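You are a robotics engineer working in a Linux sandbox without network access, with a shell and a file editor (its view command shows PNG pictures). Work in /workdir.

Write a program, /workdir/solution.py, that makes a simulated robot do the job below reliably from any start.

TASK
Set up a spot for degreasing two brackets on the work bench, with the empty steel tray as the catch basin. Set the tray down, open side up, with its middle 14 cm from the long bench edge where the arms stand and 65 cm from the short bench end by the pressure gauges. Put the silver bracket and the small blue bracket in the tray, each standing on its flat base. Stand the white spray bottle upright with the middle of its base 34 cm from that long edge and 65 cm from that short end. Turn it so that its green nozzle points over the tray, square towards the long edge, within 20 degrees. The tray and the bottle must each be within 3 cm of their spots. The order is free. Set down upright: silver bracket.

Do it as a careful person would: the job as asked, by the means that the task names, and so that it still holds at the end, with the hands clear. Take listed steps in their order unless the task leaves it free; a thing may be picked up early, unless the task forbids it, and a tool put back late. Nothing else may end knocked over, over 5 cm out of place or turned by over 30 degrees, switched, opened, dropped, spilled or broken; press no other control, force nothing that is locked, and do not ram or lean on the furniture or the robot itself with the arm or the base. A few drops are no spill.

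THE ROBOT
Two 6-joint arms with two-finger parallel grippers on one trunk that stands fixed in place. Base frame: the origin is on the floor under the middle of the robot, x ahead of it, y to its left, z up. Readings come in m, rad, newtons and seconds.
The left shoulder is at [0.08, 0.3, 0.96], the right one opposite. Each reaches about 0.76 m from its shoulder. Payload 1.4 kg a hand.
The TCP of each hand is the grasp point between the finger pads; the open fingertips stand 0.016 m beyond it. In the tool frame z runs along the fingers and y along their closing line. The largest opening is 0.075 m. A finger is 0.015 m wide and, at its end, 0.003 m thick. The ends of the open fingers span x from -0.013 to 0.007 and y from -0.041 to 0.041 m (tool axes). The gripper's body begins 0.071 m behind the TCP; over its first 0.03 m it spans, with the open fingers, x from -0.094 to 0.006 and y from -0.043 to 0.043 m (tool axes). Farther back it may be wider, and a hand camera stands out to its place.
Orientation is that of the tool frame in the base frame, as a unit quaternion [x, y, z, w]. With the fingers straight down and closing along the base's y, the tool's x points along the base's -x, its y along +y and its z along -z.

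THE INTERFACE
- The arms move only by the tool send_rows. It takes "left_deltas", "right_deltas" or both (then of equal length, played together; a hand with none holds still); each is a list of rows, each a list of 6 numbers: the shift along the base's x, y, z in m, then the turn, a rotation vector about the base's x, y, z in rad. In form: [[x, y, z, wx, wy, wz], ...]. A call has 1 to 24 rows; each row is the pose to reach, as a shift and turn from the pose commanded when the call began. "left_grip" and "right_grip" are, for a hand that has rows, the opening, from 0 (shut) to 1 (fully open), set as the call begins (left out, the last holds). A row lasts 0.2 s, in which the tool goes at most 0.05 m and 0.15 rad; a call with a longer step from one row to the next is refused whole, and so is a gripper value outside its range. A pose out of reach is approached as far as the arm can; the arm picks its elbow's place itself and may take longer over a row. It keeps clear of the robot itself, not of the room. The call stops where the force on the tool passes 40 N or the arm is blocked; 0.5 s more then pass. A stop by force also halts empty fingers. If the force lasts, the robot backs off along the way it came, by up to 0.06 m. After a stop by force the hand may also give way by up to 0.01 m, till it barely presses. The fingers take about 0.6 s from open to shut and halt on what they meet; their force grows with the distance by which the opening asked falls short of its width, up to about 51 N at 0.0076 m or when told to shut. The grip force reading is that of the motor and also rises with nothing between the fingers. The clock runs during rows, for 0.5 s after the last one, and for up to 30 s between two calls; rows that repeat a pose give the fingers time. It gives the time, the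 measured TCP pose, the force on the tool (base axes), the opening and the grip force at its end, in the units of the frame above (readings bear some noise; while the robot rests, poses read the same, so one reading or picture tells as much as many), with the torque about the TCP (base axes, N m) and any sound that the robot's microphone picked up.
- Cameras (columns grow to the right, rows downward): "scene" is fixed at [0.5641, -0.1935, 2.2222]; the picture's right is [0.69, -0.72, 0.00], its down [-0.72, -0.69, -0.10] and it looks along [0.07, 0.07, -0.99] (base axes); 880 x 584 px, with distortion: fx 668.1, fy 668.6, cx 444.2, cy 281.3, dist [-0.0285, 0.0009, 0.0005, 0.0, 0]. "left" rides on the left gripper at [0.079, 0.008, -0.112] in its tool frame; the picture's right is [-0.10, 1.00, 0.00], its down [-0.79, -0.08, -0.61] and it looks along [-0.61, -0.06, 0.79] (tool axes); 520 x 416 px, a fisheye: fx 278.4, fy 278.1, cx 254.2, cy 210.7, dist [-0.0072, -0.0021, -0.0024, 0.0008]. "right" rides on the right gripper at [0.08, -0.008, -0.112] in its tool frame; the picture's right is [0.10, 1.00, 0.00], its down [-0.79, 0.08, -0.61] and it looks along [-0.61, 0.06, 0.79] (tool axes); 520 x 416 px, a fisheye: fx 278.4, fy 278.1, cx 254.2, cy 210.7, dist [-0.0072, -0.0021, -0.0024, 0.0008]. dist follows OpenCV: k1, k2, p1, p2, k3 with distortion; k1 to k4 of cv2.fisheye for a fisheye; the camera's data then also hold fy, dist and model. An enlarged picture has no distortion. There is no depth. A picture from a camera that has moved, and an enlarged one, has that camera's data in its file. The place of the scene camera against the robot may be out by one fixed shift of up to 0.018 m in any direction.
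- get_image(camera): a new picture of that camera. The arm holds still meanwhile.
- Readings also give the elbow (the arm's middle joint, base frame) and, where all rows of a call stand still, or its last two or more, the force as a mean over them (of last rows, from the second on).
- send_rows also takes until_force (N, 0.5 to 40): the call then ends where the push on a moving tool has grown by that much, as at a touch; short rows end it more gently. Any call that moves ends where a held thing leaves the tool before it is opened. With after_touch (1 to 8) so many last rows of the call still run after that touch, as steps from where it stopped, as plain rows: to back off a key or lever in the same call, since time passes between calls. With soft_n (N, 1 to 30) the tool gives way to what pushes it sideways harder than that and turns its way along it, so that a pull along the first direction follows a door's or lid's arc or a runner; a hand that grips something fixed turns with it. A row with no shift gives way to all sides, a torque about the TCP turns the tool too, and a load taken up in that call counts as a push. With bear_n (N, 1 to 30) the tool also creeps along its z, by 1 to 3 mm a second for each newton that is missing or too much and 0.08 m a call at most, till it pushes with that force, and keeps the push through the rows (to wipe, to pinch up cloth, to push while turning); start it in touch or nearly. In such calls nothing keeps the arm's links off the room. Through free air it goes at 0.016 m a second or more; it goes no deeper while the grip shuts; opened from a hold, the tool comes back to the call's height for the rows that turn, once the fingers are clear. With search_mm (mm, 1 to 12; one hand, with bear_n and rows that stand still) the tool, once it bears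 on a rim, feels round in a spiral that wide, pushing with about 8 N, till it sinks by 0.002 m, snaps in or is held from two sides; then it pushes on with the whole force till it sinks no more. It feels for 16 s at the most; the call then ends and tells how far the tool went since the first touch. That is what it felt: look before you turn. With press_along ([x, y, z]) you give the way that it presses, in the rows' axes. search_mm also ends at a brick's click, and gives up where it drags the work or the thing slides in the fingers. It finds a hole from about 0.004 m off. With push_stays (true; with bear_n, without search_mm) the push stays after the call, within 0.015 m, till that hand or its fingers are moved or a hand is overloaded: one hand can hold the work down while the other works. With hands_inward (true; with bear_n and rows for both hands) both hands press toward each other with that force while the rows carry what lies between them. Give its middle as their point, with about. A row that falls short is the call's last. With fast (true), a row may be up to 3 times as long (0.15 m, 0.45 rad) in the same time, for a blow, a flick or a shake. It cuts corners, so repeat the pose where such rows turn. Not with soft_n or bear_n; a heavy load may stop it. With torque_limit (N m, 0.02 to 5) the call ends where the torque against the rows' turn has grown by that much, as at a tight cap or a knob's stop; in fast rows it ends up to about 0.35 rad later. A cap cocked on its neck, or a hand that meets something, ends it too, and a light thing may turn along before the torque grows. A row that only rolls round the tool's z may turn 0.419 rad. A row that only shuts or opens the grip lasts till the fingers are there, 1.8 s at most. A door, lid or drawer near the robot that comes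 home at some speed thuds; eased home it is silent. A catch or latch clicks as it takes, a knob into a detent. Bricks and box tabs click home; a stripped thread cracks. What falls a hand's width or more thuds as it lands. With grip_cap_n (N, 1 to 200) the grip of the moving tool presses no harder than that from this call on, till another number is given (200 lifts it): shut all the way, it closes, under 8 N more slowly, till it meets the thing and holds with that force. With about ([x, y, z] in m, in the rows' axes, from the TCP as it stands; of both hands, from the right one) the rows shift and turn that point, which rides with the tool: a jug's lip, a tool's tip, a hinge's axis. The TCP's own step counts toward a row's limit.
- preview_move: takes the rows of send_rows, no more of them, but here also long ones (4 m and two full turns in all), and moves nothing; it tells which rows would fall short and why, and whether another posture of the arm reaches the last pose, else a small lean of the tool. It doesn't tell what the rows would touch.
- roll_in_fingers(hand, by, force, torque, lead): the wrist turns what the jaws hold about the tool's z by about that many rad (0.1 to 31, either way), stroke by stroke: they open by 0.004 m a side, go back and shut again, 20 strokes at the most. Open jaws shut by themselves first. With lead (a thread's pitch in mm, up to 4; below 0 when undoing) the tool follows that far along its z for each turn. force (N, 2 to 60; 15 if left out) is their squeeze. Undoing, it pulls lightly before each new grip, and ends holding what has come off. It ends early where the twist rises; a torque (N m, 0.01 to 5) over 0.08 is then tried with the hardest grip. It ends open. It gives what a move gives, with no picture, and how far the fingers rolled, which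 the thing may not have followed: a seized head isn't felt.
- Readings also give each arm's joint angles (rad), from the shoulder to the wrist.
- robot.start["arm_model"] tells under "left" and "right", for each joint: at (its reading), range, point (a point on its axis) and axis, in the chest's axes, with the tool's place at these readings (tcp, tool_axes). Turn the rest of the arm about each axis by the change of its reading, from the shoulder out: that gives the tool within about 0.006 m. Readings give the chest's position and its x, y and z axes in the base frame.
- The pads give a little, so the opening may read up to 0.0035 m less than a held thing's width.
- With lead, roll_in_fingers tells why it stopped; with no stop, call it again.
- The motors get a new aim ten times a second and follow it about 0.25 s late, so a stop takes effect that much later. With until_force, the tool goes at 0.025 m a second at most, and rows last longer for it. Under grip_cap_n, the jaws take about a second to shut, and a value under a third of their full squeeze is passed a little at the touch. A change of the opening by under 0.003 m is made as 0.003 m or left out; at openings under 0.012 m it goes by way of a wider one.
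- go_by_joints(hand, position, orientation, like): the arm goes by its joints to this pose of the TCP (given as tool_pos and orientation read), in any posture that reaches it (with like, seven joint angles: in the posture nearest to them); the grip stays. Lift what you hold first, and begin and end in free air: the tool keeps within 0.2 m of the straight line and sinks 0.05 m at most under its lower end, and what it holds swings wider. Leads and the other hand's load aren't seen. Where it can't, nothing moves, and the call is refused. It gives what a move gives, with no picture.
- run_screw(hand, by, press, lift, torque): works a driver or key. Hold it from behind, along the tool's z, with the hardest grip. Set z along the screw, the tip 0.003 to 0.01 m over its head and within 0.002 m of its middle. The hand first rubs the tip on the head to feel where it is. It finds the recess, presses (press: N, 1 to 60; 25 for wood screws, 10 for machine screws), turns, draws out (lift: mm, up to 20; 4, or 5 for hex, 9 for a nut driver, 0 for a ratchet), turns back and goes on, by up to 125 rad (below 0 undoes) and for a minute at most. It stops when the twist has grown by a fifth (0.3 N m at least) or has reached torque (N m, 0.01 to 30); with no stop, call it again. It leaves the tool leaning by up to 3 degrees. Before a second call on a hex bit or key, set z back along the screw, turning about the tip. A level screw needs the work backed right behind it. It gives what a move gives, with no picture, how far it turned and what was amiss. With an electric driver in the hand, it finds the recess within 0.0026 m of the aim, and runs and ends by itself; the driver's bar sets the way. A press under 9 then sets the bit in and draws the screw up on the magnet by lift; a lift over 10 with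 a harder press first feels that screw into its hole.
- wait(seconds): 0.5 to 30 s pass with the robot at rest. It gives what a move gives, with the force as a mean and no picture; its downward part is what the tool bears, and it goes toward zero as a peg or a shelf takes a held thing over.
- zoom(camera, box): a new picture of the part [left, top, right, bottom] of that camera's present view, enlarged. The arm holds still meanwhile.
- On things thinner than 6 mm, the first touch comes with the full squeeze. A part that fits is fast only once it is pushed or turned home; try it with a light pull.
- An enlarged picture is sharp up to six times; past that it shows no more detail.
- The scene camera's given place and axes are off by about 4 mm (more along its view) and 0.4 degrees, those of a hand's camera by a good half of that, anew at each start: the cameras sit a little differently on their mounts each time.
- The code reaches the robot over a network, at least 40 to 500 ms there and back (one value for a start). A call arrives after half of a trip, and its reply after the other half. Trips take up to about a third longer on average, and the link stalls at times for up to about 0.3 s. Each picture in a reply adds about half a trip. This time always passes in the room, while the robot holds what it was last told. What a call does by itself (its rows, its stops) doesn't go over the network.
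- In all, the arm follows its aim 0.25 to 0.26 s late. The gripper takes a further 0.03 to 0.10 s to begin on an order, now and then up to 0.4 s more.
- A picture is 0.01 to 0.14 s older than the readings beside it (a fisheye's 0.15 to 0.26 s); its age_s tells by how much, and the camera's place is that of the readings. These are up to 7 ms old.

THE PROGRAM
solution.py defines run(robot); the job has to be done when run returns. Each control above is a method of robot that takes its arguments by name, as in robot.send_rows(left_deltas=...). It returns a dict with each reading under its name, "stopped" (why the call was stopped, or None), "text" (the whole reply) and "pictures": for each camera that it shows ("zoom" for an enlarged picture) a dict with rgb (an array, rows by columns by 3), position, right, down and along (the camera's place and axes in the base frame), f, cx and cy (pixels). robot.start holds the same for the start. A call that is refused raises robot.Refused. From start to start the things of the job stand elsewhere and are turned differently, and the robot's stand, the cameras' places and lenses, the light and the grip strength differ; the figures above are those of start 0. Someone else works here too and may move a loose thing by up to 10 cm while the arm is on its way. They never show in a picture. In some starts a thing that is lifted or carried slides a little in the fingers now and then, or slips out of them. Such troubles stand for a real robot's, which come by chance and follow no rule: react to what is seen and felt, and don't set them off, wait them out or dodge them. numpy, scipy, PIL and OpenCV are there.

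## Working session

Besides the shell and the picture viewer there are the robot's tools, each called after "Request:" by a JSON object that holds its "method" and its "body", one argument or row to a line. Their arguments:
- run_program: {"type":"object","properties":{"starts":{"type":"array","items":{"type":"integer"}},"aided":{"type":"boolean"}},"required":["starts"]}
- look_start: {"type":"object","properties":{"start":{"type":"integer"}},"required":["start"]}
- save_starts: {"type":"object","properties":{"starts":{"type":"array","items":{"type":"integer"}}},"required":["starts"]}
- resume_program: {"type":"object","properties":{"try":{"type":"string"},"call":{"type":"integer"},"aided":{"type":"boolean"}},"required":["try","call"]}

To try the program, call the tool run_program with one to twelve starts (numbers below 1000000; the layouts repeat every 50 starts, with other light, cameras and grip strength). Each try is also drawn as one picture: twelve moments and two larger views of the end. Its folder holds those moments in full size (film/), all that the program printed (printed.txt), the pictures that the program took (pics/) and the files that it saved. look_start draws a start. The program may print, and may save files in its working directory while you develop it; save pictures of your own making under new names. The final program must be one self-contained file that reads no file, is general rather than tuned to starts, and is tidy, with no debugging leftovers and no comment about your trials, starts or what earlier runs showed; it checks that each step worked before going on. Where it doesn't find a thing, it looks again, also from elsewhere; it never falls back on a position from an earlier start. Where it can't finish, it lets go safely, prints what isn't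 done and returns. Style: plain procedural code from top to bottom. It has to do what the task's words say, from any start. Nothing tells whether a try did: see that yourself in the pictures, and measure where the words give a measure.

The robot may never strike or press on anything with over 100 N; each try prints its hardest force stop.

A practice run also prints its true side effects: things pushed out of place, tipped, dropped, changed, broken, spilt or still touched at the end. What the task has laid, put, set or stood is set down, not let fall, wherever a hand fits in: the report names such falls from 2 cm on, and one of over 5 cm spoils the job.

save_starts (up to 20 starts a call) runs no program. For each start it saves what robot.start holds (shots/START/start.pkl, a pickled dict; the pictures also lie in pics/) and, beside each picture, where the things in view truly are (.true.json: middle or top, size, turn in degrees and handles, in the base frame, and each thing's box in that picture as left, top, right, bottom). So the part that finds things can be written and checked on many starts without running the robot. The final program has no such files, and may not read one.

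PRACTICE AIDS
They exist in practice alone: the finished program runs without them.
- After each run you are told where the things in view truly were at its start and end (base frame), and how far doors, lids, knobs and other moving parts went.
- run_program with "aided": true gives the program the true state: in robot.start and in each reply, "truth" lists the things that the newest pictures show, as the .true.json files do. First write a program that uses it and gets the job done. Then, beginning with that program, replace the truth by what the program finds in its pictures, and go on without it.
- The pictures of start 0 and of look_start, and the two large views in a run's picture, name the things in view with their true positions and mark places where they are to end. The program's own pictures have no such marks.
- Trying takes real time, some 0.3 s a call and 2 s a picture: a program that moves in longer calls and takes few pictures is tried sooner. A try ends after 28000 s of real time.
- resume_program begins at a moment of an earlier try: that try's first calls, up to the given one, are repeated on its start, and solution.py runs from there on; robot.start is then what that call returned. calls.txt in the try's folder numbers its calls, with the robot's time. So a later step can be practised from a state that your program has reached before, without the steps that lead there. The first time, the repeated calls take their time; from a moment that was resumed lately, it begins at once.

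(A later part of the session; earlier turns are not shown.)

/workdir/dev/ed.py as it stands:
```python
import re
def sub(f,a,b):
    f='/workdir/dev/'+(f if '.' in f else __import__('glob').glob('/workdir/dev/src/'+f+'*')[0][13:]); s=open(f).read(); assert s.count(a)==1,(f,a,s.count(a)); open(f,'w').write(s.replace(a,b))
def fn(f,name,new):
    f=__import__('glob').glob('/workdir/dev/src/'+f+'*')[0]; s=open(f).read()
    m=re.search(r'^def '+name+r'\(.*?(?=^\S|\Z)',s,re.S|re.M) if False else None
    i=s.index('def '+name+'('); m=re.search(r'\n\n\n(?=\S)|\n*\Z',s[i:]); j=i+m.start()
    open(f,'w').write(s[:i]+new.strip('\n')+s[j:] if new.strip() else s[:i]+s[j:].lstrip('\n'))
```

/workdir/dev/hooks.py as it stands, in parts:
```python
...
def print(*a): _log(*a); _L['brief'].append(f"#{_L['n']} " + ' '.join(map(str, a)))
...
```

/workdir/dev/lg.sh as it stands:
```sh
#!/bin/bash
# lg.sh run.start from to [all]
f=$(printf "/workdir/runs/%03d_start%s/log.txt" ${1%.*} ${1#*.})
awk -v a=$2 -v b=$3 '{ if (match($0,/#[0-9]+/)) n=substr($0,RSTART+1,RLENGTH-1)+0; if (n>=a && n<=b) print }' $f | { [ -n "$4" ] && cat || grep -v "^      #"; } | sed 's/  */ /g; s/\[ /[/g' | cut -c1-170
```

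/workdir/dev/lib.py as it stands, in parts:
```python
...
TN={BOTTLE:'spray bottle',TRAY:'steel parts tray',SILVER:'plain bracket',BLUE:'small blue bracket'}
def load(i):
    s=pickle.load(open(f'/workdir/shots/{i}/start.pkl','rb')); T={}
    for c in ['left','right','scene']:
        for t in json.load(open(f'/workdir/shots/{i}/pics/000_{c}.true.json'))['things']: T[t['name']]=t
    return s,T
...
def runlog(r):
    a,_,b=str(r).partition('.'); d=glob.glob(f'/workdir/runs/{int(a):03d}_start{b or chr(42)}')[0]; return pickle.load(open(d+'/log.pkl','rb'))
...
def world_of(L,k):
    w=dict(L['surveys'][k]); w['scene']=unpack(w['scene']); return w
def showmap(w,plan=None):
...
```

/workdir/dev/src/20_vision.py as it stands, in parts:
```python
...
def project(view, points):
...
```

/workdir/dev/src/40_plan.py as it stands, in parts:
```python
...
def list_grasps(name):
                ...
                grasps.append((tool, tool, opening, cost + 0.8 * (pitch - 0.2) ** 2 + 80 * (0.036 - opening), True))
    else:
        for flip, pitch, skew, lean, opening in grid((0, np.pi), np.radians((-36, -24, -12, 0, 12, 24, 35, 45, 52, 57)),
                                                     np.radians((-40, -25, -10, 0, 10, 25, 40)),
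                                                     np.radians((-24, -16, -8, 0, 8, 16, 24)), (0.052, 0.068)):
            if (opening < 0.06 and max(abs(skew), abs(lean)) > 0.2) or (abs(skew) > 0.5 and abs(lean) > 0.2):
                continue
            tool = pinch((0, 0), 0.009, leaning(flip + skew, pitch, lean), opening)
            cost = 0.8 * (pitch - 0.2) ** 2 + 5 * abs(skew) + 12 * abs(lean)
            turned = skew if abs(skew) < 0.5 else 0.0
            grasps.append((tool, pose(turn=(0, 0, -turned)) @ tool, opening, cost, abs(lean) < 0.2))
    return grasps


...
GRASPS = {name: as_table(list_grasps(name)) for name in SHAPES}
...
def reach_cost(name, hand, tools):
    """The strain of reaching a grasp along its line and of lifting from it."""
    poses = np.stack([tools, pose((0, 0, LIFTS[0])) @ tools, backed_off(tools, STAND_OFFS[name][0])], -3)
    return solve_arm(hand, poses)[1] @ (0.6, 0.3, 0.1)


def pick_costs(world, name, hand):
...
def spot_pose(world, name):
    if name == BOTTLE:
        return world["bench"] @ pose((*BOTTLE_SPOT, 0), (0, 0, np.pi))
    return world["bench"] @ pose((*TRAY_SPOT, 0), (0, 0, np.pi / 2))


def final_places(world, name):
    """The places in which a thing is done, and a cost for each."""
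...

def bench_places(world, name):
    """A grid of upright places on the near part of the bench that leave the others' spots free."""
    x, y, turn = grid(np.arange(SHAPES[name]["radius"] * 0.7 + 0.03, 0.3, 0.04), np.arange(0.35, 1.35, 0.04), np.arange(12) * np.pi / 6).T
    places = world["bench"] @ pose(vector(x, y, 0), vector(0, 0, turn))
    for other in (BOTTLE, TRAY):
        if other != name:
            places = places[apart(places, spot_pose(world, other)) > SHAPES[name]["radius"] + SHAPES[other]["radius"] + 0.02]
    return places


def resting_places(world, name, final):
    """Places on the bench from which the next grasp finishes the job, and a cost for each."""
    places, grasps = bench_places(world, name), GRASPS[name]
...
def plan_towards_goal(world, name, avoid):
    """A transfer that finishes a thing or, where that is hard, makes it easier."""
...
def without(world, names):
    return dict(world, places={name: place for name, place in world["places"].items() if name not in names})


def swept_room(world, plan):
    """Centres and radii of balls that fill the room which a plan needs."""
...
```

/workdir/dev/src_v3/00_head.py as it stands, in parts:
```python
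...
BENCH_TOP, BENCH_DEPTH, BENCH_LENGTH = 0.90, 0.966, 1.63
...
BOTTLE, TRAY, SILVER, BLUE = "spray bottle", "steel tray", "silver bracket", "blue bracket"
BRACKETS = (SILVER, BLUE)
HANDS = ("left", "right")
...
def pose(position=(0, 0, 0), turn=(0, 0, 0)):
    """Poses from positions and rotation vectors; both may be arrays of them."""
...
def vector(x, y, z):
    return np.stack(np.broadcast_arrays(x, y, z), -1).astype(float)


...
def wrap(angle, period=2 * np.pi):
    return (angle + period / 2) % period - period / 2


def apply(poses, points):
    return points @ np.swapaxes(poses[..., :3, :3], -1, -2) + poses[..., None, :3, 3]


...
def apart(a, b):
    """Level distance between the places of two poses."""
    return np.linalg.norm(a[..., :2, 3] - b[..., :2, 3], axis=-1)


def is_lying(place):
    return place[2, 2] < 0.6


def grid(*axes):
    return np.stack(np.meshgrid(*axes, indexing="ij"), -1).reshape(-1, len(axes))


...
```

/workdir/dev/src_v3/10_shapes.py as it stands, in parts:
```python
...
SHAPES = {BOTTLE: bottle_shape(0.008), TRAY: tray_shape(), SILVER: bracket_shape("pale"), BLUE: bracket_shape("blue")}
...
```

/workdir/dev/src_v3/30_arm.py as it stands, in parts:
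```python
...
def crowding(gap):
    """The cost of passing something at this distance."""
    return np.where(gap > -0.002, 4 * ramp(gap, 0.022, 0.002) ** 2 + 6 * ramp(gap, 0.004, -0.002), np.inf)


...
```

```bash
cd /workdir/dev; ./lg.sh 22.83 40 112 all | cut -c1-150 | head -120
```

```text
 fit10 #40 zoom steel q0.79 at [0.648 0.282 0.9 ] d[0 1 0] tilt[-0. -0.] err [9 8 0] -0deg 0.7s
 fit11 #41 zoom blue b q0.84 at [0.599 0.066 0.9 ] d[0 0 0] tilt[-0. -0.] err [7 8 0] -0deg 0.7s
 fit12 #42 zoom silver q0.73 at [0.434 0.275 0.9 ] d[0 0 0] tilt[-0. -0.] err [9 9 0] 0deg 1.1s
blue b r rel c14 p57 h16
PLAN g5.7 to [0.482 -0.413] 30 3.1s
 pick_up #42
 #43 t73.0 r n10 d[232. 121. -6.] -> [468. -298. 1096.] F[-2.4, -0.8, -1.0] w0.068 
 #44 t75.7 r n10 d[98. 289. -121.] -> [574. -7. 975.] F[-11.3, -4.9, -2.8] w0.068 
 fit13 #45 hand blue b q0.73 at [0.597 0.072 0.898] d[-3 6 -2] tilt[0.1 -0.1] err [5 14 -2] -1deg 0.5s
 calibrate #45
 misread [0.2 0.5 -1.3 1.6 -1.8 1.3] bench [0.381 -0.882]
 #46 t77.4 r n2 d[-4. 5. -4.] -> [569. -2. 968.] F[5.5, 1.6, 1.2] w0.068 
 #47 t78.7 r n3 d[13. 31. -17.] -> [581. 28. 958.] F[7.5, 2.3, 1.1] w0.068 
 fit14 #48 hand blue b q0.72 at [0.598 0.074 0.902] d[1 4 2] tilt[-0.3 -0.8] err [6 16 2] -0deg 0.3s
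 calibrate #48
 misread [0.3 0.4 -1.2 1.4 -1.8 1.4] bench [0.382 -0.882]
 #49 t80.5 r n3 d[4. 8. -9.] -> [583. 36. 949.] F[-5.9, -4.3, -1.1] w0.068 
 #50 t81.7 r n3 d[7. 16. -11.] -> [592. 52. 941.] F[-8.8, -4.0, -2.0] w0.068 
 #51 t82.9 r n3 d[5. 16. -13.] -> [598. 69. 927.] F[-8.4, -4.9, -1.5] w0.068 
 #52 t84.8 r n4 d[0. 0. 0.] -> [601. 73. 935.] F[-5.3, -3.1, -0.6] w0.0 
 TRUE #52 small blue bracket [0.586, 0.043, 0.919] yaw-61.0 tilt0 foot0.9 moved [-6. -15. 0.] 6.0
 let_go #52
 #53 t86.6 r n4 d[0. 0. 0.] -> [598. 71. 931.] F[0.1, -0.9, 0.7] w0.0456 
 #54 t88.1 r n4 d[-9. -21. 37.] -> [588. 51. 954.] F[4.5, 2.9, -0.5] w0.0456 
 #55 t89.6 r n4 d[-10. -28. 31.] -> [580. 24. 983.] F[11.9, 4.8, 0.7] w0.0456 
 #56 t92.2 r n10 d[-88. -303. 116.] -> [494. -280. 1105.] F[4.0, 0.6, 2.8] w0.0456 
 #57 t94.9 r n10 d[-251. -133. -4.] -> [243. -415. 1103.] F[2.2, 0.6, 3.5] w0.0456 
 placed err [-104 -456 0] -89deg
The blue bracket wasn't set down as planned: the fingers missed it.
 survey #57
 fit15 #59 zoom spray q0.75 at [0.725 -0.228 0.9 ] d[0 0 0] tilt[0. -0.] err [4 9 0] -1deg 0.4s
 fit16 #60 zoom steel q0.79 at [0.648 0.282 0.9 ] d[0 0 0] tilt[-0. -0.] err [9 8 0] -0deg 0.5s
 fit17 #61 zoom blue b q0.85 at [0.593 0.051 0.9 ] d[-6 -15 0] tilt[-0. -0.] err [7 8 0] -0deg 0.6s
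 fit18 #62 zoom silver q0.73 at [0.434 0.275 0.9 ] d[0 0 0] tilt[-0. -0.] err [9 9 0] 0deg 0.7s
blue b r rel c16 p57 h16
PLAN g7.7 to [0.482 -0.413] 30 3.9s
 pick_up #62
 #63 t107.5 r n12 d[235. 114. -11.] -> [473. -304. 1089.] F[1.2, 0.2, 1.4] w0.0676 
 #64 t110.5 r n12 d[105. 275. -111.] -> [579. -31. 981.] F[-12.9, -4.4, -2.4] w0.0676 
 fit19 #65 hand blue b q0.67 at [0.589 0.057 0.897] d[-4 5 -3] tilt[-0.3 -0.2] err [3 14 -3] 0deg 0.5s
 calibrate #65
 misread [0.5 0.7 -1.1 1.3 -1.6 1.3] bench [0.381 -0.881]
 #66 t112.5 r n3 d[-2. 10. -8.] -> [578. -18. 977.] F[1.4, -0.4, 2.1] w0.0676 
 #67 t114.0 r n4 d[5. 32. -25.] -> [581. 12. 950.] F[-2.5, -1.2, -0.5] w0.0676 
 fit20 #68 hand blue b q0.65 at [0.589 0.055 0.901] d[-1 1 1] tilt[-0.6 -0.6] err [3 12 1] -0deg 0.4s
 calibrate #68
 misread [0.6 0.7 -1.2 1.2 -1.5 1.2] bench [0.38 -0.881]
 #69 t115.6 r n2 d[1. 6. 1.] -> [582. 18. 951.] F[-6.7, -3.7, 0.3] w0.0676 
 #70 t116.8 r n3 d[4. 17. -10.] -> [586. 35. 941.] F[-1.1, -1.7, 0.7] w0.0676 
 #71 t118.1 r n3 d[3. 17. -9.] -> [587. 51. 930.] F[-6.6, -4.7, -1.2] w0.0676 
 #72 t119.1 r n2 d[2. 2. 2.] -> [592. 54. 934.] F[-11.8, -4.9, -1.5] w0.0676 
 #73 t120.2 r n2 d[-2. -1. -2.] -> [590. 54. 933.] F[-6.3, -2.4, -0.4] w0.0676 
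 #74 t122.0 r n4 d[0. 0. 0.] -> [591. 57. 940.] F[-1.4, -1.1, 0.5] w0.0 
 TRUE #74 small blue bracket [0.605, 0.04, 0.919] yaw-62.0 tilt0 foot0.9 moved [18. -3. 0.] 0.0
 let_go #74
 #75 t123.9 r n4 d[0. 0. 0.] -> [590. 56. 936.] F[1.2, 0.9, 2.8] w0.0464 
 #76 t125.3 r n4 d[-4. -23. 35.] -> [587. 36. 958.] F[7.5, 3.5, 0.7] w0.0464 
 #77 t126.8 r n4 d[-8. -32. 28.] -> [581. 3. 985.] F[7.7, 2.6, 0.5] w0.0464 
 #78 t129.8 r n12 d[-114. -307. 113.] -> [466. -303. 1104.] F[-1.5, 1.3, -1.9] w0.0464 
 #79 t132.9 r n12 d[-221. -110. -4.] -> [245. -417. 1104.] F[2.1, 0.6, 2.4] w0.0464 
 placed err [-125 -452 0] -88deg
The blue bracket wasn't set down as planned: the fingers missed it.
 survey #79
 fit21 #81 zoom spray q0.75 at [0.723 -0.227 0.9 ] d[0 0 0] tilt[0. -0.] err [2 10 0] -1deg 0.8s
 fit22 #82 zoom steel q0.79 at [0.646 0.283 0.9 ] d[0 0 0] tilt[-0. -0.] err [7 9 0] -0deg 0.6s
 fit23 #83 zoom blue b q0.84 at [0.61 0.049 0.9 ] d[19 -3 0] tilt[-0. -0.] err [5 9 0] -0deg 0.9s
 fit24 #84 zoom silver q0.74 at [0.432 0.276 0.9 ] d[0 0 0] tilt[-0. -0.] err [7 10 0] 0deg 0.8s
blue b r rel c18 p52 h16
PLAN g7.6 to [0.48 -0.412] 30 3.8s
 pick_up #84
 #85 t145.9 r n12 d[238. 115. -3.] -> [478. -304. 1097.] F[-3.5, 0.6, -3.3] w0.0684 
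 #86 t148.8 r n11 d[109. 281. -114.] -> [588. -23. 989.] F[6.5, 1.4, 2.4] w0.0684 
 fit25 #87 hand blue b q0.74 at [0.612 0.051 0.9 ] d[3 2 0] tilt[-0.7 -0.2] err [7 11 0] 0deg 0.6s
 calibrate #87
 misread [0.6 0.8 -1.2 1. -1.5 1. ] bench [0.381 -0.881]
 #88 t150.7 r n2 d[5. 4. -10.] -> [592. -18. 979.] F[-4.1, -1.7, -0.7] w0.0684 
 #89 t151.9 r n3 d[9. 31. -23.] -> [601. 14. 956.] F[-8.0, -2.9, -2.3] w0.0684 
 fit26 #90 hand blue b q0.69 at [0.608 0.049 0.901] d[-3 -1 1] tilt[-0.4 -0.5] err [3 9 1] -0deg 0.5s
 calibrate #90
 misread [0.6 0.9 -1.3 0.9 -1.4 0.9] bench [0.379 -0.881]
 #91 t154.1 r n3 d[3. 17. -12.] -> [605. 32. 946.] F[9.6, 3.9, 2.6] w0.0684 
 #92 t155.5 r n3 d[2. 16. -13.] -> [608. 49. 932.] F[-13.2, -7.0, -1.7] w0.0684 
 #93 t157.1 r n4 d[0. 0. 0.] -> [609. 52. 936.] F[-4.3, -2.1, 0.0] w0.0273 
 TRUE #93 small blue bracket [0.615, 0.036, 0.923] yaw-87.0 tilt26 foot0.9 moved [10. -4. 4.] -25.0
 carry #93
 #94 t158.2 r n2 d[0. 1. 12.] -> [605. 47. 931.] F[-3.9, -2.7, -0.7] w0.0273 
 TRUE #94 small blue bracket [0.615, 0.032, 0.929] yaw-88.0 tilt24 foot0.905 moved [0. -4. 6.] -1.0
 #95 t159.6 r n3 d[5. 6. 17.] -> [612. 51. 945.] F[-9.1, -4.0, -2.8] w0.0273 
 TRUE #95 small blue bracket [0.617, 0.034, 0.931] yaw-88.0 tilt25 foot0.907 moved [2. 2. 2.] 0.0
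 #96 t160.6 r n2 d[-4. 0. -1.] -> [608. 52. 950.] F[0.9, 0.3, -0.3] w0.0273 
 TRUE #96 small blue bracket [0.615, 0.036, 0.936] yaw-88.0 tilt25 foot0.912 moved [-2. 2. 5.] 0.0
 fit27 #97 hand blue b q0.54 at [0.619 0.053 0.917] d[10 -1 -1] tilt[-3.3 -2. ] err [4 17 0] 9deg 0.6s
 allow_for #97
 #98 t163.2 r n5 d[-21. -55. -6.] -> [586. 4. 936.] F[-4.5, -1.7, -3.1] w0.0273 
 TRUE #98 small blue bracket [0.588, -0.01, 0.923] yaw-93.0 tilt23 foot0.9 moved [-27. -46. -13.] -5.0
 fit28 #99 hand blue b q0.61 at [0.595 0.002 0.9 ] d[1 -1 -3] tilt[-5.5 -4.1] err [7 12 -4] 8deg 0.7s
 #100 t165.8 r n5 d[-18. -64. 13.] -> [566. -62. 949.] F[5.1, 1.0, -0.8] w0.0273 
 TRUE #100 small blue bracket [0.567, -0.076, 0.936] yaw-103.0 tilt24 foot0.913 moved [-21. -66. 13.] -10.0
 fit29 #101 hand blue b q0.62 at [0.575 -0.068 0.915] d[1 -3 1] tilt[-10.2 2.2] err [8 8 -2] 8deg 0.4s
 #102 t167.8 r n4 d[-14. -56. 2.] -> [553. -117. 952.] F[8.5, 3.5, -1.8] w0.0273 
 TRUE #102 small blue bracket [0.551, -0.131, 0.94] yaw-110.0 tilt25 foot0.916 moved [-16. -55. 4.] -7.0
 fit30 #103 hand blue b q0.62 at [0.561 -0.123 0.917] d[0 -3 1] tilt[-10.7 3.5] err [10 8 -4] 7deg 0.5s
 #104 t170.2 r n5 d[-16. -58. -1.] -> [539. -176. 953.] F[3.6, 0.6, -0.1] w0.0273 
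 TRUE #104 small blue bracket [0.535, -0.19, 0.942] yaw-118.0 tilt25 foot0.918 moved [-16. -59. 2.] -8.0
 fit31 #105 hand blue b q0.61 at [0.545 -0.183 0.918] d[-1 -3 1] tilt[-5.7 2.6] err [10 7 -5] 8deg 0.7s
 #106 t172.5 r n4 d[-17. -56. -1.] -> [521. -233. 954.] F[5.4, 0.7, -0.5] w0.0273 
 TRUE #106 small blue bracket [0.516, -0.246, 0.942] yaw-125.0 tilt24 foot0.917 moved [-19. -56. 0.] -7.0
 fit32 #107 hand blue b q0.64 at [0.527 -0.239 0.918] d[0 -2 0] tilt[-6.7 0.1] err [11 7 -5] 8deg 0.6s
 #108 t174.8 r n4 d[-11. -43. -2.] -> [510. -277. 952.] F[8.0, -0.5, -0.5] w0.0273 
 TRUE #108 small blue bracket [0.505, -0.29, 0.94] yaw-131.0 tilt24 foot0.915 moved [-11. -44. -2.] -6.0
 fit33 #109 hand blue b q0.67 at [0.516 -0.283 0.915] d[0 -2 -1] tilt[-8.8 2.2] err [12 7 -6] 8deg 0.7s
 #110 t177.3 r n4 d[-12. -42. 0.] -> [499. -318. 953.] F[3.6, -0.3, -1.7] w0.0273 
 TRUE #110 small blue bracket [0.492, -0.33, 0.942] yaw-136.0 tilt25 foot0.916 moved [-12. -40. 2.] -5.0
 fit34 #111 hand blue b q0.64 at [0.504 -0.325 0.916] d[0 -2 -1] tilt[-6.8 2. ] err [12 5 -7] 8deg 0.6s
 #112 t179.6 r n4 d[-13. -45. -1.] -> [487. -365. 952.] F[4.2, -1.0, -0.4] w0.0273 
 TRUE #112 small blue bracket [0.478, -0.378, 0.94] yaw-143.0 tilt24 foot0.915 moved [-14. -48. -2.] -6.0
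```

```bash
cd /workdir/dev; ./lg.sh 22.81 180 192 all| cut -c1-150; echo; ./lg.sh 22.81 240 277 | cut -c1-150
```

```text
 #180 t245.0 r n2 d[0. -1. -4.] -> [512. -69. 922.] F[0.3, -0.2, 2.3] w0.0357 
 #181 t246.6 r n4 d[0. 0. 0.] -> [513. -70. 921.] F[-2.0, -0.5, 1.4] w0.0026 
 TRUE #181 steel parts tray [0.449, -0.058, 0.912] yaw-90.0 tilt1 foot0.9 moved [0. 0. 1.] 1.0
 carry #181
 #182 t247.8 r n3 d[-1. -2. 15.] -> [513. -70. 921.] F[6.1, 0.7, -0.5] w0.0026 
 #183 t249.0 r n3 d[-1. -1. 14.] -> [510. -75. 930.] F[9.2, 3.0, -1.2] w0.0026 
 TRUE #183 steel parts tray [0.447, -0.061, 0.919] yaw-92.0 tilt2 foot0.905 moved [-3. -3. 7.] -1.0
 #184 t250.0 r n2 d[2. 3. 5.] -> [511. -74. 937.] F[-4.3, -0.9, -3.5] w0.0026 
 TRUE #184 steel parts tray [0.447, -0.06, 0.927] yaw-92.0 tilt1 foot0.913 moved [0. 1. 8.] 0.0
 #185 t251.0 r n2 d[1. 3. -2.] -> [510. -70. 940.] F[-4.5, 0.0, -1.9] w0.0 
 TRUE #185 steel parts tray [0.448, -0.058, 0.911] yaw-91.0 tilt0 foot0.9 moved [1. 2. -16.] 1.0
 #186 t252.0 r n5 d[-1. -49. -6.] -> [510. -70. 940.] F[0.2, -0.4, 0.1] w0.0 stopped in row 1 (right hand): the held thing left the tool; the commande
 let_go #186
 #187 t253.6 r n4 d[0. 0. 0.] -> [510. -69. 940.] F[0.0, 0.2, 0.0] w0.03 
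 #188 t255.2 r n5 d[0. -38. 62.] -> [509. -107. 1004.] F[-9.2, 0.0, -4.2] w0.03 
 #189 t258.1 r n11 d[-103. -218. 99.] -> [409. -323. 1100.] F[4.3, -2.2, 4.3] w0.03 
 #190 t260.9 r n11 d[-167. -88. -9.] -> [241. -412. 1093.] F[1.3, -1.6, 4.1] w0.03 
 placed err [33 -346 0] 1deg
The steel tray wasn't set down as planned: stopped in row 1 (right hand): the held thing left the tool; the commanded pose is now the measured one.
 survey #190
 fit53 #192 zoom spray q0.67 at [0.681 -0.398 0.9 ] d[0 0 0] tilt[0. 0.] err [11 0 0] -1deg 0.5s

 TRUE #240 plain bracket [0.435, -0.586, 0.929] yaw-1.0 tilt1 foot0.91 moved [-1. 1. 10.] 0.0
 TRUE #241 plain bracket [0.435, -0.587, 0.934] yaw-1.0 tilt1 foot0.914 moved [0. -1. 5.] 0.0
 fit66 #242 hand silver q0.80 at [0.443 -0.589 0.917] d[0 -3 3] tilt[-0.3 0.2] err [8 -2 2] 0deg 0.4s
 TRUE #243 plain bracket [0.442, -0.54, 0.95] yaw0.0 tilt2 foot0.93 moved [7. 47. 16.] 1.0
 fit67 #244 hand silver q0.78 at [0.45 -0.541 0.933] d[1 -3 3] tilt[0. -0.1] err [8 -2 2] -0deg 0.4s
 TRUE #245 plain bracket [0.446, -0.55, 0.919] yaw-3.0 tilt0 foot0.9 moved [4. -11. -31.] -3.0
 let_go #245
 placed err [32 186 4] 3deg
The silver bracket wasn't set down as planned: stopped in row 4 (right hand): the held thing left the tool; the commanded pose is now the measured one
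 survey #249
 fit68 #251 zoom spray q0.67 at [0.679 -0.399 0.9 ] d[0 0 0] tilt[0. 0.] err [9 -1 0] -1deg 0.7s
 fit69 #252 zoom steel q0.78 at [0.478 -0.408 0.9 ] d[0 0 0] tilt[0. 0.] err [8 -3 0] 0deg 0.5s
 fit70 #253 zoom blue b q0.82 at [0.4 -0.67 0.9 ] d[0 0 0] tilt[0. 0.] err [7 -4 0] 0deg 0.6s
 fit71 #254 zoom silver q0.34 at [0.43 -0.476 0.904] d[-33 15 0] tilt[0. -0.] err [-16 74 4] -86deg 0.7s
 fit72 #254 zoom silver q0.34 at [0.451 -0.504 0.918] d[-12 -13 0] tilt[-0.4 57.3] err [5 46 18] 3deg 0.8s
 fit73 #255 zoom silver q0.72 at [0.454 -0.553 0.9 ] d[-1 0 0] tilt[0. 0.] err [8 -3 0] 0deg 0.8s
silver r FIN c2 p24 h42
PLAN g0.0 to [0.478 -0.364] -180 1.5s
 pick_up #255
 fit74 #257 hand silver q0.83 at [0.451 -0.555 0.901] d[-2 -1 1] tilt[-0.1 0.4] err [5 -5 1] -0deg 0.5s
 calibrate #257
 misread [-0.5 -0.8 0.9 1.5 1.3 -1.9] bench [0.34 -1.055]
 fit75 #260 hand silver q0.82 at [0.453 -0.552 0.901] d[1 1 0] tilt[-0.1 0.3] err [7 -2 1] -0deg 0.3s
 calibrate #260
 misread [-0.5 -0.9 1. 1.5 1.3 -1.9] bench [0.34 -1.055]
 TRUE #264 plain bracket [0.446, -0.552, 0.919] yaw-3.0 tilt0 foot0.9 moved [0. -2. 0.] 0.0
 carry #264
 TRUE #265 plain bracket [0.443, -0.55, 0.925] yaw-3.0 tilt1 foot0.905 moved [-3. 2. 6.] 0.0
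 TRUE #266 plain bracket [0.446, -0.552, 0.933] yaw-3.0 tilt1 foot0.914 moved [3. -2. 8.] 0.0
 fit76 #267 hand silver q0.80 at [0.452 -0.554 0.916] d[1 -3 0] tilt[-0. 0.1] err [6 -2 2] 0deg 0.4s
 TRUE #268 plain bracket [0.444, -0.549, 0.919] yaw-5.0 tilt0 foot0.9 moved [-2. 3. -14.] -2.0
 let_go #268
 placed err [33 186 4] 5deg
The silver bracket wasn't set down as planned: stopped in row 4 (right hand): the held thing left the tool; the commanded pose is now the measured one
 survey #272
 fit77 #274 zoom spray q0.67 at [0.678 -0.398 0.9 ] d[0 0 0] tilt[0. 0.] err [8 0 0] -1deg 0.5s
 fit78 #275 zoom steel q0.78 at [0.477 -0.407 0.9 ] d[0 0 0] tilt[-0. 0.] err [7 -2 0] 0deg 0.5s
 fit79 #276 zoom blue b q0.82 at [0.399 -0.669 0.9 ] d[0 0 0] tilt[0. 0.] err [6 -3 0] 0deg 0.6s
 fit80 #277 zoom silver q0.71 at [0.451 -0.552 0.9 ] d[-7 -19 0] tilt[-0. -0.] err [7 -3 0] -0deg 0.6s
blue b r FIN c2 p35 h42
PLAN g0.1 to [0.477 -0.363] -180 1.4s
 pick_up #277
```

```bash
cd /workdir/dev; cat t_gr.py; cat > t_83.py <<'E'
from lib import *
L=runlog('22.83'); w=world_of(L,1)
P=[(p,s,l,o) for f,p,s,l,o in grid((0,1),(-36,-24,-12,0,12,24,35,45,52,57),(-40,-25,-10,0,10,25,40),(-24,-16,-8,0,8,16,24),(52,68)) if not ((o<60 and max(abs(s),abs(l))>11) or (abs(s)>29 and abs(l)>11))]
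assert len(P)==len(GRASPS[BLUE]['costs'])
for h in HANDS:
    c=pick_costs(w,BLUE,h); t=w['places'][BLUE]@GRASPS[BLUE]['tools']; rc=reach_cost(BLUE,h,t)
    print(h,[(tuple(int(x) for x in P[i]),round(c[i],1),round(rc[i],1)) for i in np.argsort(c)[:8]])
    c=GRASPS[BLUE]['costs']+rc
    print('  free',[(tuple(int(x) for x in P[i]),round(c[i],1)) for i in np.argsort(c)[:6]])
print(plan_towards_goal(w,TRAY,[]))
cv2.imwrite('a.jpg',showmap(w,w['plan']))
E
python t_83.py
```

```text
from lib import *
import os,re
par=[p for p in grid((0,180),(-36,-24,-12,0,12,24,35,45,52,57),(-40,-25,-10,0,10,25,40),(-24,-16,-8,0,8,16,24),(52,68)) if not (p[4]<60 and (abs(p[2])>11 or abs(p[3])>11))]
assert len(par)==len(GRASPS[SILVER]['costs'])
for d in sorted(glob.glob('/workdir/runs/0*_start*')):
    if int(os.path.basename(d)[:3])<int(sys.argv[1]) or not os.path.exists(d+'/log.pkl'): continue
    L=pickle.load(open(d+'/log.pkl','rb')); S=L['surveys']
    for i,w in enumerate(S):
        p=w['plan']
        if not p or p['name'] not in BRACKETS or is_lying(w['places'][p['name']]): continue
        q=par[p['index']]; end=S[i+1]['n'] if i+1<len(S) else 1e9
        tr=[b for b in L['brief'] if "wasn't" in b and w['n']<int(b.split()[0][1:])<=end and 'dropped' not in b and 'camera' not in b]
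        shut=[(n,r) for n,(k,kw,r) in enumerate(L['calls'],1) if w['n']<n<=end and k=='send_rows' and kw.get(p['hand']+'_grip')==0]
        if not shut: continue
        n,r=shut[0]; t=[t for t in r.get('truth') or [] if t['name']==TN[p['name']]]
        if abs(q[2])>20 or abs(q[3])>10 or tr: print(os.path.basename(d),n,p['name'][:4],p['hand'][0],'pitch skew lean',q[1:4],'w',r[p['hand']+'_gripper_width'],'tilt',t and t[0]['tilt'],tr and tr[0][-50:] or '')
left [((52, 0, 0, 68), np.float64(0.9), np.float64(0.0)), ((45, 0, 0, 68), np.float64(1.2), np.float64(0.9)), ((45, 10, 0, 68), np.float64(1.4), np.float64(0.0)), ((52, 0, 0, 52), np.float64(1.4), np.float64(0.0)), ((52, 10, 0, 68), np.float64(1.8), np.float64(0.0)), ((45, 0, 8, 68), np.float64(2.2), np.float64(0.0)), ((45, 0, 0, 52), np.float64(2.2), np.float64(0.9)), ((52, 0, 8, 68), np.float64(2.3), np.float64(0.0))]
  free [((52, 0, 0, 52), np.float64(0.4)), ((52, 0, 0, 68), np.float64(0.4)), ((57, 0, 0, 68), np.float64(0.5)), ((57, 0, 0, 52), np.float64(0.5)), ((45, 10, 0, 52), np.float64(1.2)), ((45, 10, 0, 68), np.float64(1.2))]
right [((57, -40, -8, 68), np.float64(8.4), np.float64(0.5)), ((57, -25, -16, 68), np.float64(9.2), np.float64(1.7)), ((57, -25, -24, 68), np.float64(10.3), np.float64(0.1)), ((52, -25, -24, 68), np.float64(10.4), np.float64(0.6)), ((45, -25, -24, 68), np.float64(11.4), np.float64(1.8)), ((57, 10, 0, 52), np.float64(inf), np.float64(inf)), ((57, 10, 0, 68), np.float64(inf), np.float64(inf)), ((57, 10, 8, 52), np.float64(inf), np.float64(inf))]
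  free [((57, -40, -8, 68), np.float64(6.2)), ((57, -25, -16, 68), np.float64(7.7)), ((57, -25, -24, 68), np.float64(7.8)), ((52, -25, -24, 68), np.float64(8.2)), ((45, -25, -24, 68), np.float64(9.3)), ((57, 10, 0, 52), np.float64(inf))]
{'name': 'steel tray', 'hand': 'left', 'index': np.int64(836), 'grasp': array([[ 0.   ,  1.   , -0.   ,  0.097],
       [ 0.588, -0.   , -0.809,  0.004],
       [-0.809,  0.   , -0.588,  0.024],
       [ 0.   ,  0.   ,  0.   ,  1.   ]]), 'hold': array([[ 0.   ,  1.   , -0.   ,  0.097],
       [ 0.588, -0.   , -0.809,  0.004],
       [-0.809,  0.   , -0.588,  0.024],
       [ 0.   ,  0.   ,  0.   ,  1.   ]]), 'opening': np.float64(0.036), 'target': array([[ 0.265, -0.964,  0.   ,  0.527],
       [ 0.964,  0.265,  0.   , -0.233],
       [ 0.   ,  0.   ,  1.   ,  0.9  ],
       [ 0.   ,  0.   ,  0.   ,  1.   ]]), 'final': True, 'cost': np.float64(14.18148017279007), 'path': array([[[ 0.007, -1.   ,  0.   ,  0.648],
        [ 1.   ,  0.007, -0.   ,  0.282],
        [ 0.   ,  0.   ,  1.   ,  0.916],
        [ 0.   ,  0.   ,  0.   ,  1.   ]],

       [[ 0.014, -1.   ,  0.   ,  0.645],
        [ 1.   ,  0.014, -0.   ,  0.267],
        [ 0.   ,  0.   ,  1.   ,  0.916],
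        [ 0.   ,  0.   ,  0.   ,  1.   ]],

       [[ 0.022, -1.   ,  0.   ,  0.641],
        [ 1.   ,  0.022, -0.   ,  0.253],
        [ 0.   ,  0.   ,  1.   ,  0.916],
        [ 0.   ,  0.   ,  0.   ,  1.   ]],

       [[ 0.029, -1.   ,  0.   ,  0.638],
        [ 1.   ,  0.029, -0.   ,  0.238],
        [ 0.   ,  0.   ,  1.   ,  0.916],
        [ 0.   ,  0.   ,  0.   ,  1.   ]],

       [[ 0.037, -0.999,  0.   ,  0.634],
        [ 0.999,  0.037, -0.   ,  0.223],
        [ 0.   ,  0.   ,  1.   ,  0.942],
        [ 0.   ,  0.   ,  0.   ,  1.   ]],

       [[ 0.044, -0.999,  0.   ,  0.631],
        [ 0.999,  0.044, -0.   ,  0.208],
        [ 0.   ,  0.   ,  1.   ,  0.942],
        [ 0.   ,  0.   ,  0.   ,  1.   ]],

       [[ 0.052, -0.999,  0.   ,  0.627],
        [ 0.999,  0.052, -0.   ,  0.194],
        [ 0.   ,  0.   ,  1.   ,  0.975],
        [ 0.   ,  0.   ,  0.   ,  1.   ]],

       [[ 0.059, -0.998,  0.   ,  0.624],
        [ 0.998,  0.059, -0.   ,  0.179],
        [ 0.   ,  0.   ,  1.   ,  0.975],
        [ 0.   ,  0.   ,  0.   ,  1.   ]],

       [[ 0.066, -0.998,  0.   ,  0.62 ],
        [ 0.998,  0.066, -0.   ,  0.164],
        [ 0.   ,  0.   ,  1.   ,  0.975],
        [ 0.   ,  0.   ,  0.   ,  1.   ]],

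       [[ 0.074, -0.997,  0.   ,  0.617],
        [ 0.997,  0.074, -0.   ,  0.15 ],
        [ 0.   ,  0.   ,  1.   ,  0.975],
        [ 0.   ,  0.   ,  0.   ,  1.   ]],

       [[ 0.081, -0.997,  0.   ,  0.613],
        [ 0.997,  0.081, -0.   ,  0.135],
        [ 0.   ,  0.   ,  1.   ,  0.975],
        [ 0.   ,  0.   ,  0.   ,  1.   ]],

       [[ 0.089, -0.996,  0.   ,  0.61 ],
        [ 0.996,  0.089, -0.   ,  0.12 ],
        [ 0.   ,  0.   ,  1.   ,  0.942],
        [ 0.   ,  0.   ,  0.   ,  1.   ]],

       [[ 0.096, -0.995,  0.   ,  0.606],
        [ 0.995,  0.096, -0.   ,  0.105],
        [ 0.   ,  0.   ,  1.   ,  0.942],
        [ 0.   ,  0.   ,  0.   ,  1.   ]],

       [[ 0.104, -0.995,  0.   ,  0.603],
        [ 0.995,  0.104, -0.   ,  0.091],
        [ 0.   ,  0.   ,  1.   ,  0.916],
        [ 0.   ,  0.   ,  0.   ,  1.   ]],

       [[ 0.111, -0.994,  0.   ,  0.6  ],
        [ 0.994,  0.111, -0.   ,  0.076],
        [ 0.   ,  0.   ,  1.   ,  0.916],
        [ 0.   ,  0.   ,  0.   ,  1.   ]],

       [[ 0.119, -0.993,  0.   ,  0.596],
        [ 0.993,  0.119, -0.   ,  0.061],
        [ 0.   ,  0.   ,  1.   ,  0.916],
        [ 0.   ,  0.   ,  0.   ,  1.   ]],

       [[ 0.126, -0.992,  0.   ,  0.593],
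        [ 0.992,  0.126, -0.   ,  0.047],
        [ 0.   ,  0.   ,  1.   ,  0.916],
        [ 0.   ,  0.   ,  0.   ,  1.   ]],

       [[ 0.133, -0.991,  0.   ,  0.589],
        [ 0.991,  0.133, -0.   ,  0.032],
        [ 0.   ,  0.   ,  1.   ,  0.942],
        [ 0.   ,  0.   ,  0.   ,  1.   ]],

       [[ 0.141, -0.99 ,  0.   ,  0.586],
        [ 0.99 ,  0.141, -0.   ,  0.017],
        [ 0.   ,  0.   ,  1.   ,  0.942],
        [ 0.   ,  0.   ,  0.   ,  1.   ]],

       [[ 0.148, -0.989,  0.   ,  0.582],
        [ 0.989,  0.148, -0.   ,  0.003],
        [ 0.   ,  0.   ,  1.   ,  0.975],
        [ 0.   ,  0.   ,  0.   ,  1.   ]],

       [[ 0.156, -0.988,  0.   ,  0.579],
        [ 0.988,  0.156, -0.   , -0.012],
        [ 0.   ,  0.   ,  1.   ,  0.975],
        [ 0.   ,  0.   ,  0.   ,  1.   ]],

       [[ 0.163, -0.987,  0.   ,  0.575],
        [ 0.987,  0.163, -0.   , -0.027],
        [ 0.   ,  0.   ,  1.   ,  0.975],
        [ 0.   ,  0.   ,  0.   ,  1.   ]],

       [[ 0.17 , -0.985,  0.   ,  0.572],
        [ 0.985,  0.17 , -0.   , -0.042],
        [ 0.   ,  0.   ,  1.   ,  0.975],
        [ 0.   ,  0.   ,  0.   ,  1.   ]],

       [[ 0.178, -0.984,  0.   ,  0.568],
        [ 0.984,  0.178, -0.   , -0.056],
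        [ 0.   ,  0.   ,  1.   ,  0.975],
        [ 0.   ,  0.   ,  0.   ,  1.   ]],

       [[ 0.185, -0.983,  0.   ,  0.565],
        [ 0.983,  0.185, -0.   , -0.071],
        [ 0.   ,  0.   ,  1.   ,  0.942],
        [ 0.   ,  0.   ,  0.   ,  1.   ]],

       [[ 0.192, -0.981,  0.   ,  0.561],
        [ 0.981,  0.192, -0.   , -0.086],
        [ 0.   ,  0.   ,  1.   ,  0.942],
        [ 0.   ,  0.   ,  0.   ,  1.   ]],

       [[ 0.2  , -0.98 ,  0.   ,  0.558],
        [ 0.98 ,  0.2  , -0.   , -0.1  ],
        [ 0.   ,  0.   ,  1.   ,  0.916],
        [ 0.   ,  0.   ,  0.   ,  1.   ]],

       [[ 0.207, -0.978,  0.   ,  0.554],
        [ 0.978,  0.207, -0.   , -0.115],
        [ 0.   ,  0.   ,  1.   ,  0.916],
        [ 0.   ,  0.   ,  0.   ,  1.   ]],

       [[ 0.214, -0.977,  0.   ,  0.551],
        [ 0.977,  0.214, -0.   , -0.13 ],
        [ 0.   ,  0.   ,  1.   ,  0.916],
        [ 0.   ,  0.   ,  0.   ,  1.   ]],

       [[ 0.222, -0.975,  0.   ,  0.547],
        [ 0.975,  0.222, -0.   , -0.145],
        [ 0.   ,  0.   ,  1.   ,  0.916],
        [ 0.   ,  0.   ,  0.   ,  1.   ]],

       [[ 0.229, -0.973,  0.   ,  0.544],
        [ 0.973,  0.229, -0.   , -0.159],
        [ 0.   ,  0.   ,  1.   ,  0.916],
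        [ 0.   ,  0.   ,  0.   ,  1.   ]],

       [[ 0.236, -0.972,  0.   ,  0.54 ],
        [ 0.972,  0.236, -0.   , -0.174],
        [ 0.   ,  0.   ,  1.   ,  0.916],
        [ 0.   ,  0.   ,  0.   ,  1.   ]],

       [[ 0.244, -0.97 ,  0.   ,  0.537],
        [ 0.97 ,  0.244, -0.   , -0.189],
        [ 0.   ,  0.   ,  1.   ,  0.916],
        [ 0.   ,  0.   ,  0.   ,  1.   ]],

       [[ 0.251, -0.968,  0.   ,  0.534],
        [ 0.968,  0.251, -0.   , -0.203],
        [ 0.   ,  0.   ,  1.   ,  0.916],
        [ 0.   ,  0.   ,  0.   ,  1.   ]],

       [[ 0.258, -0.966,  0.   ,  0.53 ],
        [ 0.966,  0.258, -0.   , -0.218],
        [ 0.   ,  0.   ,  1.   ,  0.916],
        [ 0.   ,  0.   ,  0.   ,  1.   ]],

       [[ 0.265, -0.964,  0.   ,  0.527],
        [ 0.964,  0.265,  0.   , -0.233],
        [ 0.   ,  0.   ,  1.   ,  0.916],
        [ 0.   ,  0.   ,  0.   ,  1.   ]]])}
```

View /workdir/dev/a.jpg

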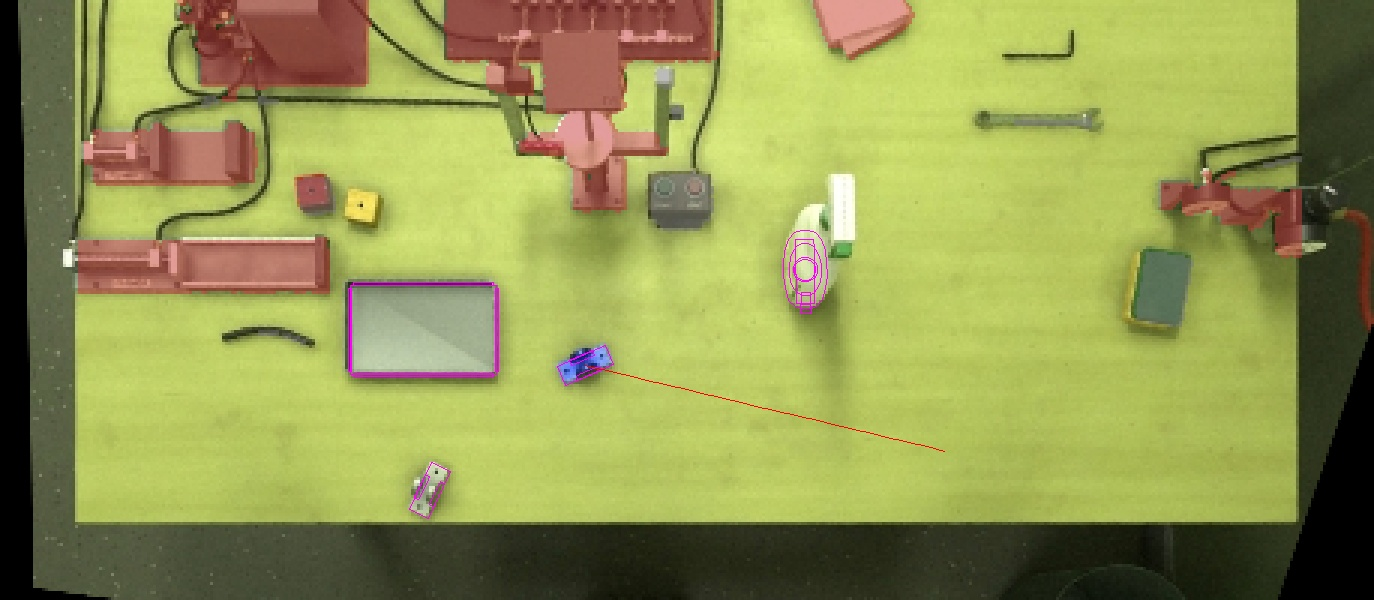

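```bash
cd /workdir/dev; cat > t_gr.py <<'E'
from lib import *
import os,re
for d in sorted(glob.glob('/workdir/runs/0*_start*')):
    if int(os.path.basename(d)[:3])<int(sys.argv[1]) or not os.path.exists(d+'/log.pkl'): continue
    L=pickle.load(open(d+'/log.pkl','rb')); S=L['surveys']
    for i,w in enumerate(S):
        p=w['plan']
        if not p or p['name'] not in BRACKETS or is_lying(w['places'][p['name']]): continue
        G=p['grasp']; y=G[:3,1]; lean=np.degrees(np.arcsin(y[2])); skew=np.degrees(wrap(np.arctan2(-y[0],y[1]),np.pi)); pitch=-np.degrees(np.arctan2(G[2,0],-G[2,2]))
        end=S[i+1]['n'] if i+1<len(S) else 1e9
        tr=[b for b in L['brief'] if "wasn't" in b and w['n']<int(b.split()[0][1:])<=end and 'dropped' not in b and 'camera' not in b]
        shut=[(n,r) for n,(k,kw,r) in enumerate(L['calls'],1) if w['n']<n<=end and k=='send_rows' and kw.get(p['hand']+'_grip')==0]
        if not shut: continue
        n,r=shut[0]; t=[t for t in r.get('truth') or [] if t['name']==TN[p['name']]]
        if abs(skew)>20 or abs(lean)>10 or (tr and 'left the tool' not in tr[0]): print(os.path.basename(d),n,p['name'][:4],p['hand'][0],'pitch skew lean',round(pitch),round(skew),round(lean),'w',r[p['hand']+'_gripper_width'],'tilt',t and t[0]['tilt'],tr and tr[0][-30:] or '')
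E
python t_gr.py 14
cat > t_83.py <<'E'
from lib import *
L=runlog('22.83'); w=world_of(L,1)
free=plan_towards_goal(without(w,BRACKETS),TRAY,[]); print(free['cost'])
centres,radii=swept_room(w,free); name=BLUE
low = centres[:, 2] - radii < BENCH_TOP + SHAPES[name]["height"] + 0.015
settled = dict(w, places={**w["places"], TRAY: spot_pose(w, TRAY)})
places, costs = resting_places(w, name, final_places(settled, name))
room = cKDTree(centres[low, :2]).query(places[:, :2, 3])[0] - SHAPES[name]["radius"]
for label,c in (('onward',costs),('with room',costs+crowding(room-.02))):
    xy=places[:,:2,3].round(2); X=np.unique(xy[:,0].round(1)); print(label)
    loc=apply(np.linalg.inv(w['bench']),places[:,:3,3]).round(2)
    for x in np.unique(loc[:,0])[::-1]:
        print(' '.join(('  .' if not (m:=(loc[:,0]==x)&(loc[:,1]==y)).any() else '  -' if np.isinf(c[m].min()) else f'{c[m].min():3.0f}') for y in np.unique(loc[:,1])[::-1]))
E
python t_83.py
```

```text
014_start7 51 blue r pitch skew lean 52 -40 0 w 0.0274 tilt 0 
014_start7 194 silv l pitch skew lean 45 25 0 w 0.0277 tilt 0 
014_start8 120 blue l pitch skew lean 45 25 0 w 0.0278 tilt 2 
016_start11 136 blue r pitch skew lean 52 -25 0 w 0.0277 tilt 1 
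016_start20 198 silv r pitch skew lean 52 -40 0 w 0.0279 tilt 1 
016_start33 62 blue r pitch skew lean 57 -40 -8 w 0.0397 tilt 1 
016_start8 88 blue l pitch skew lean 52 25 0 w 0.0277 tilt 1 
017_start14 64 silv r pitch skew lean 57 10 16 w 0.0276 tilt 15 
017_start17 49 blue r pitch skew lean 57 -25 -16 w 0.0276 tilt 16 
017_start18 132 silv r pitch skew lean 57 0 16 w 0.0277 tilt 10 
017_start33 61 blue r pitch skew lean 57 -40 -8 w 0.0391 tilt 4 
018_start18 50 silv r pitch skew lean 57 0 16 w 0.0277 tilt 10 
018_start21 131 silv l pitch skew lean 35 -25 0 w 0.0278 tilt 1 
018_start23 50 blue r pitch skew lean 57 40 16 w 0.0 tilt 0 lanned: the fingers missed it.
018_start23 71 blue r pitch skew lean 57 -40 -8 w 0.0374 tilt 2  pose is now the measured one.
018_start23 97 blue r pitch skew lean 57 40 0 w 0.0278 tilt 0 
018_start23 253 silv l pitch skew lean 45 25 0 w 0.0278 tilt 0 
018_start24 140 blue r pitch skew lean 52 -25 0 w 0.0276 tilt 1 
019_start71 124 blue r pitch skew lean 35 40 0 w 0.0276 tilt 2 
019_start71 165 silv l pitch skew lean 35 -25 0 w 0.0275 tilt 1 
019_start71 235 silv r pitch skew lean 24 25 0 w 0.0277 tilt 4 
019_start74 63 blue r pitch skew lean 52 -25 0 w 0.0274 tilt 0 
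020_start53 157 silv r pitch skew lean 35 40 -8 w 0.0286 tilt 2 
020_start73 50 blue r pitch skew lean 57 40 16 w 0.0 tilt 0 lanned: the fingers missed it.
020_start73 239 silv l pitch skew lean 45 25 0 w 0.0277 tilt 2 
020_start73 322 silv r pitch skew lean 45 40 0 w 0.0378 tilt 19 
020_start74 171 blue r pitch skew lean 52 -25 0 w 0.0277 tilt 0 
020_start74 254 blue l pitch skew lean 57 0 0 w 0.0 tilt 0 lanned: the fingers missed it.
021_start34 179 silv r pitch skew lean 45 -25 0 w 0.0276 tilt 0 
021_start36 200 blue r pitch skew lean 57 25 8 w 0.0277 tilt 8 
022_start61 132 blue r pitch skew lean 52 -25 0 w 0.0278 tilt 1 
022_start83 52 blue r pitch skew lean 57 -40 -8 w 0.0 tilt 0 lanned: the fingers missed it.
022_start83 74 blue r pitch skew lean 57 -25 -24 w 0.0 tilt 0 lanned: the fingers missed it.
022_start83 93 blue r pitch skew lean 52 -25 -24 w 0.0273 tilt 26 
8.181707257595857
onward
 12  12  12  12  12  12  12  12  12  13   -   -   -   -   6   7   -   -   -
 12  12  12  12  12  12  12  12  12  12  12  12   7   6   6   6   6   6   6
 12  12  12  12  12  12  12  12  12  15   7   6   6   .   .   5   6   6   6
 12  12  12  12  12  12  12  12  12   6   6   6   6   .   .   5   6   6   6
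 12  12  12  12  12  12  12  12   6   6   6   6   6   .   .   5   5   6   6
 12  12  12  12  12  12  12   6   6   6   6   6   6   .   .   5   5   6   6
 12  12  12  12  12  12   7   6   6   6   6   6   6   .   .   5   5   6   6
with room
  -   -   -   -   -   -   -   -   -   -   -   -   -   -   6   7   -   -   -
  -   -   -   -   -   -   -   -   -   -   -   -   -   -   6   6   6   6   6
  -   -   -   -   -   -   -   -   -   -   -   -   -   .   .   5   6   6   6
  -   -   -   -   -   -   -   -   -   -   -   -   -   .   .   7   6   6   6
  -   -   -   -   -   -   -   -   -   -   -   -   -   .   .   6   5   6   6
  -   -   -   -   -   -   -   -   -   -   -   -   -   .   .   5   5   6   6
  -   -   -   -   -   -   -   -   -   -   -   -   -   .   .   5   5   6   6
```

```bash
cd /workdir/dev; python - <<'E'
from ed import *
sub('40','''            cost = 0.8 * (pitch - 0.2) ** 2 + 5 * abs(skew) + 12 * abs(lean)
''','''            cost = 0.8 * (pitch - 0.2) ** 2 + 5 * abs(skew) + 12 * abs(lean) + 4 * (abs(skew) > 0.5) + 4 * (abs(lean) > 0.35)
''')
fn('40','bench_places','''
def bench_places(world, name):
    """A grid of upright places on the near part of the bench that show from above and leave the others' spots free."""
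    x, y, turn = grid(np.arange(SHAPES[name]["radius"] * 0.7 + 0.03, 0.3, 0.04), np.arange(0.35, 1.52, 0.04), np.arange(12) * np.pi / 6).T
    places = world["bench"] @ pose(vector(x, y, 0), vector(0, 0, turn))
    middle = np.array(world["scene"]["open"].shape[::-1]) / 2
    places = places[(abs(project(world["scene"], places[:, :3, 3]) - middle) < middle - 40).all(1)]
    for other in (BOTTLE, TRAY):
        if other != name:
            places = places[apart(places, spot_pose(world, other)) > SHAPES[name]["radius"] + SHAPES[other]["radius"] + 0.02]
    return places
''')
E
cat t_plan.py; nproc
```

```text
from lib import *
from collections import Counter
def desc(p,w):
    G=p['grasp']; z=G[:3,2]; pitch=np.degrees(np.arctan2(G[2,0],-G[2,2]))*-1
    t=np.linalg.inv(w['bench'])@p['target']
    return f"{p['name'][:5]}:{p['hand'][0].upper()} {'FIN' if p['final'] else 'rel'} c{p['cost']:.1f} p{pitch:.0f} g{GRASPS[p['name']]['costs'][p['index']]:.1f} y{np.degrees(wrap(yaw_of(t)-np.pi/2,np.pi)):.0f} h{(p['path'][:,2,3].max()-.9)*1000:.0f}"
for i in (map(int,sys.argv[1:]) if sys.argv[1:] else range(40)):
    s,T=load(i); v=analyse(s['pictures']['scene']); b,C,_=find_bench(v); fx,fy,_=T['work bench front']['top']; tb=standing(fx-.13,fy-.815,0)
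    v=corrected(v,C); tp=true_pose(T,BLUE); e=search_bench(BLUE,v,b)[0]; sh=pose(np.r_[(tp-e)[:2,3],0]); v=corrected(v,sh)
    w={'bench':tb,'places':{n:true_pose(T,n) for n in SHAPES}}
    for n in SHAPES: cover(v,[apply(w['places'][n],p) for p in SHAPES[n]['parts']],4)
    cover(v,[apply(tb,block((-.1,.12),(0,1.63),(0,)))],0)
    w['clutter']=map_clutter(v,tb); o=[]; t0=time.time(); undone=[BOTTLE,TRAY,SILVER,BLUE]; moves=Counter()
    for k in range(12):
        p=plan_next(w,undone,[],moves)
        if p is None: o.append('NONE'); break
        o.append(desc(p,w)); w['places'][p['name']]=p['target']; moves[p['name']]+=1
        if p['final']: undone.remove(p['name'])
        if not undone: break
    print(i,' | '.join(o),f'{time.time()-t0:.0f}s',flush=True)
2
```

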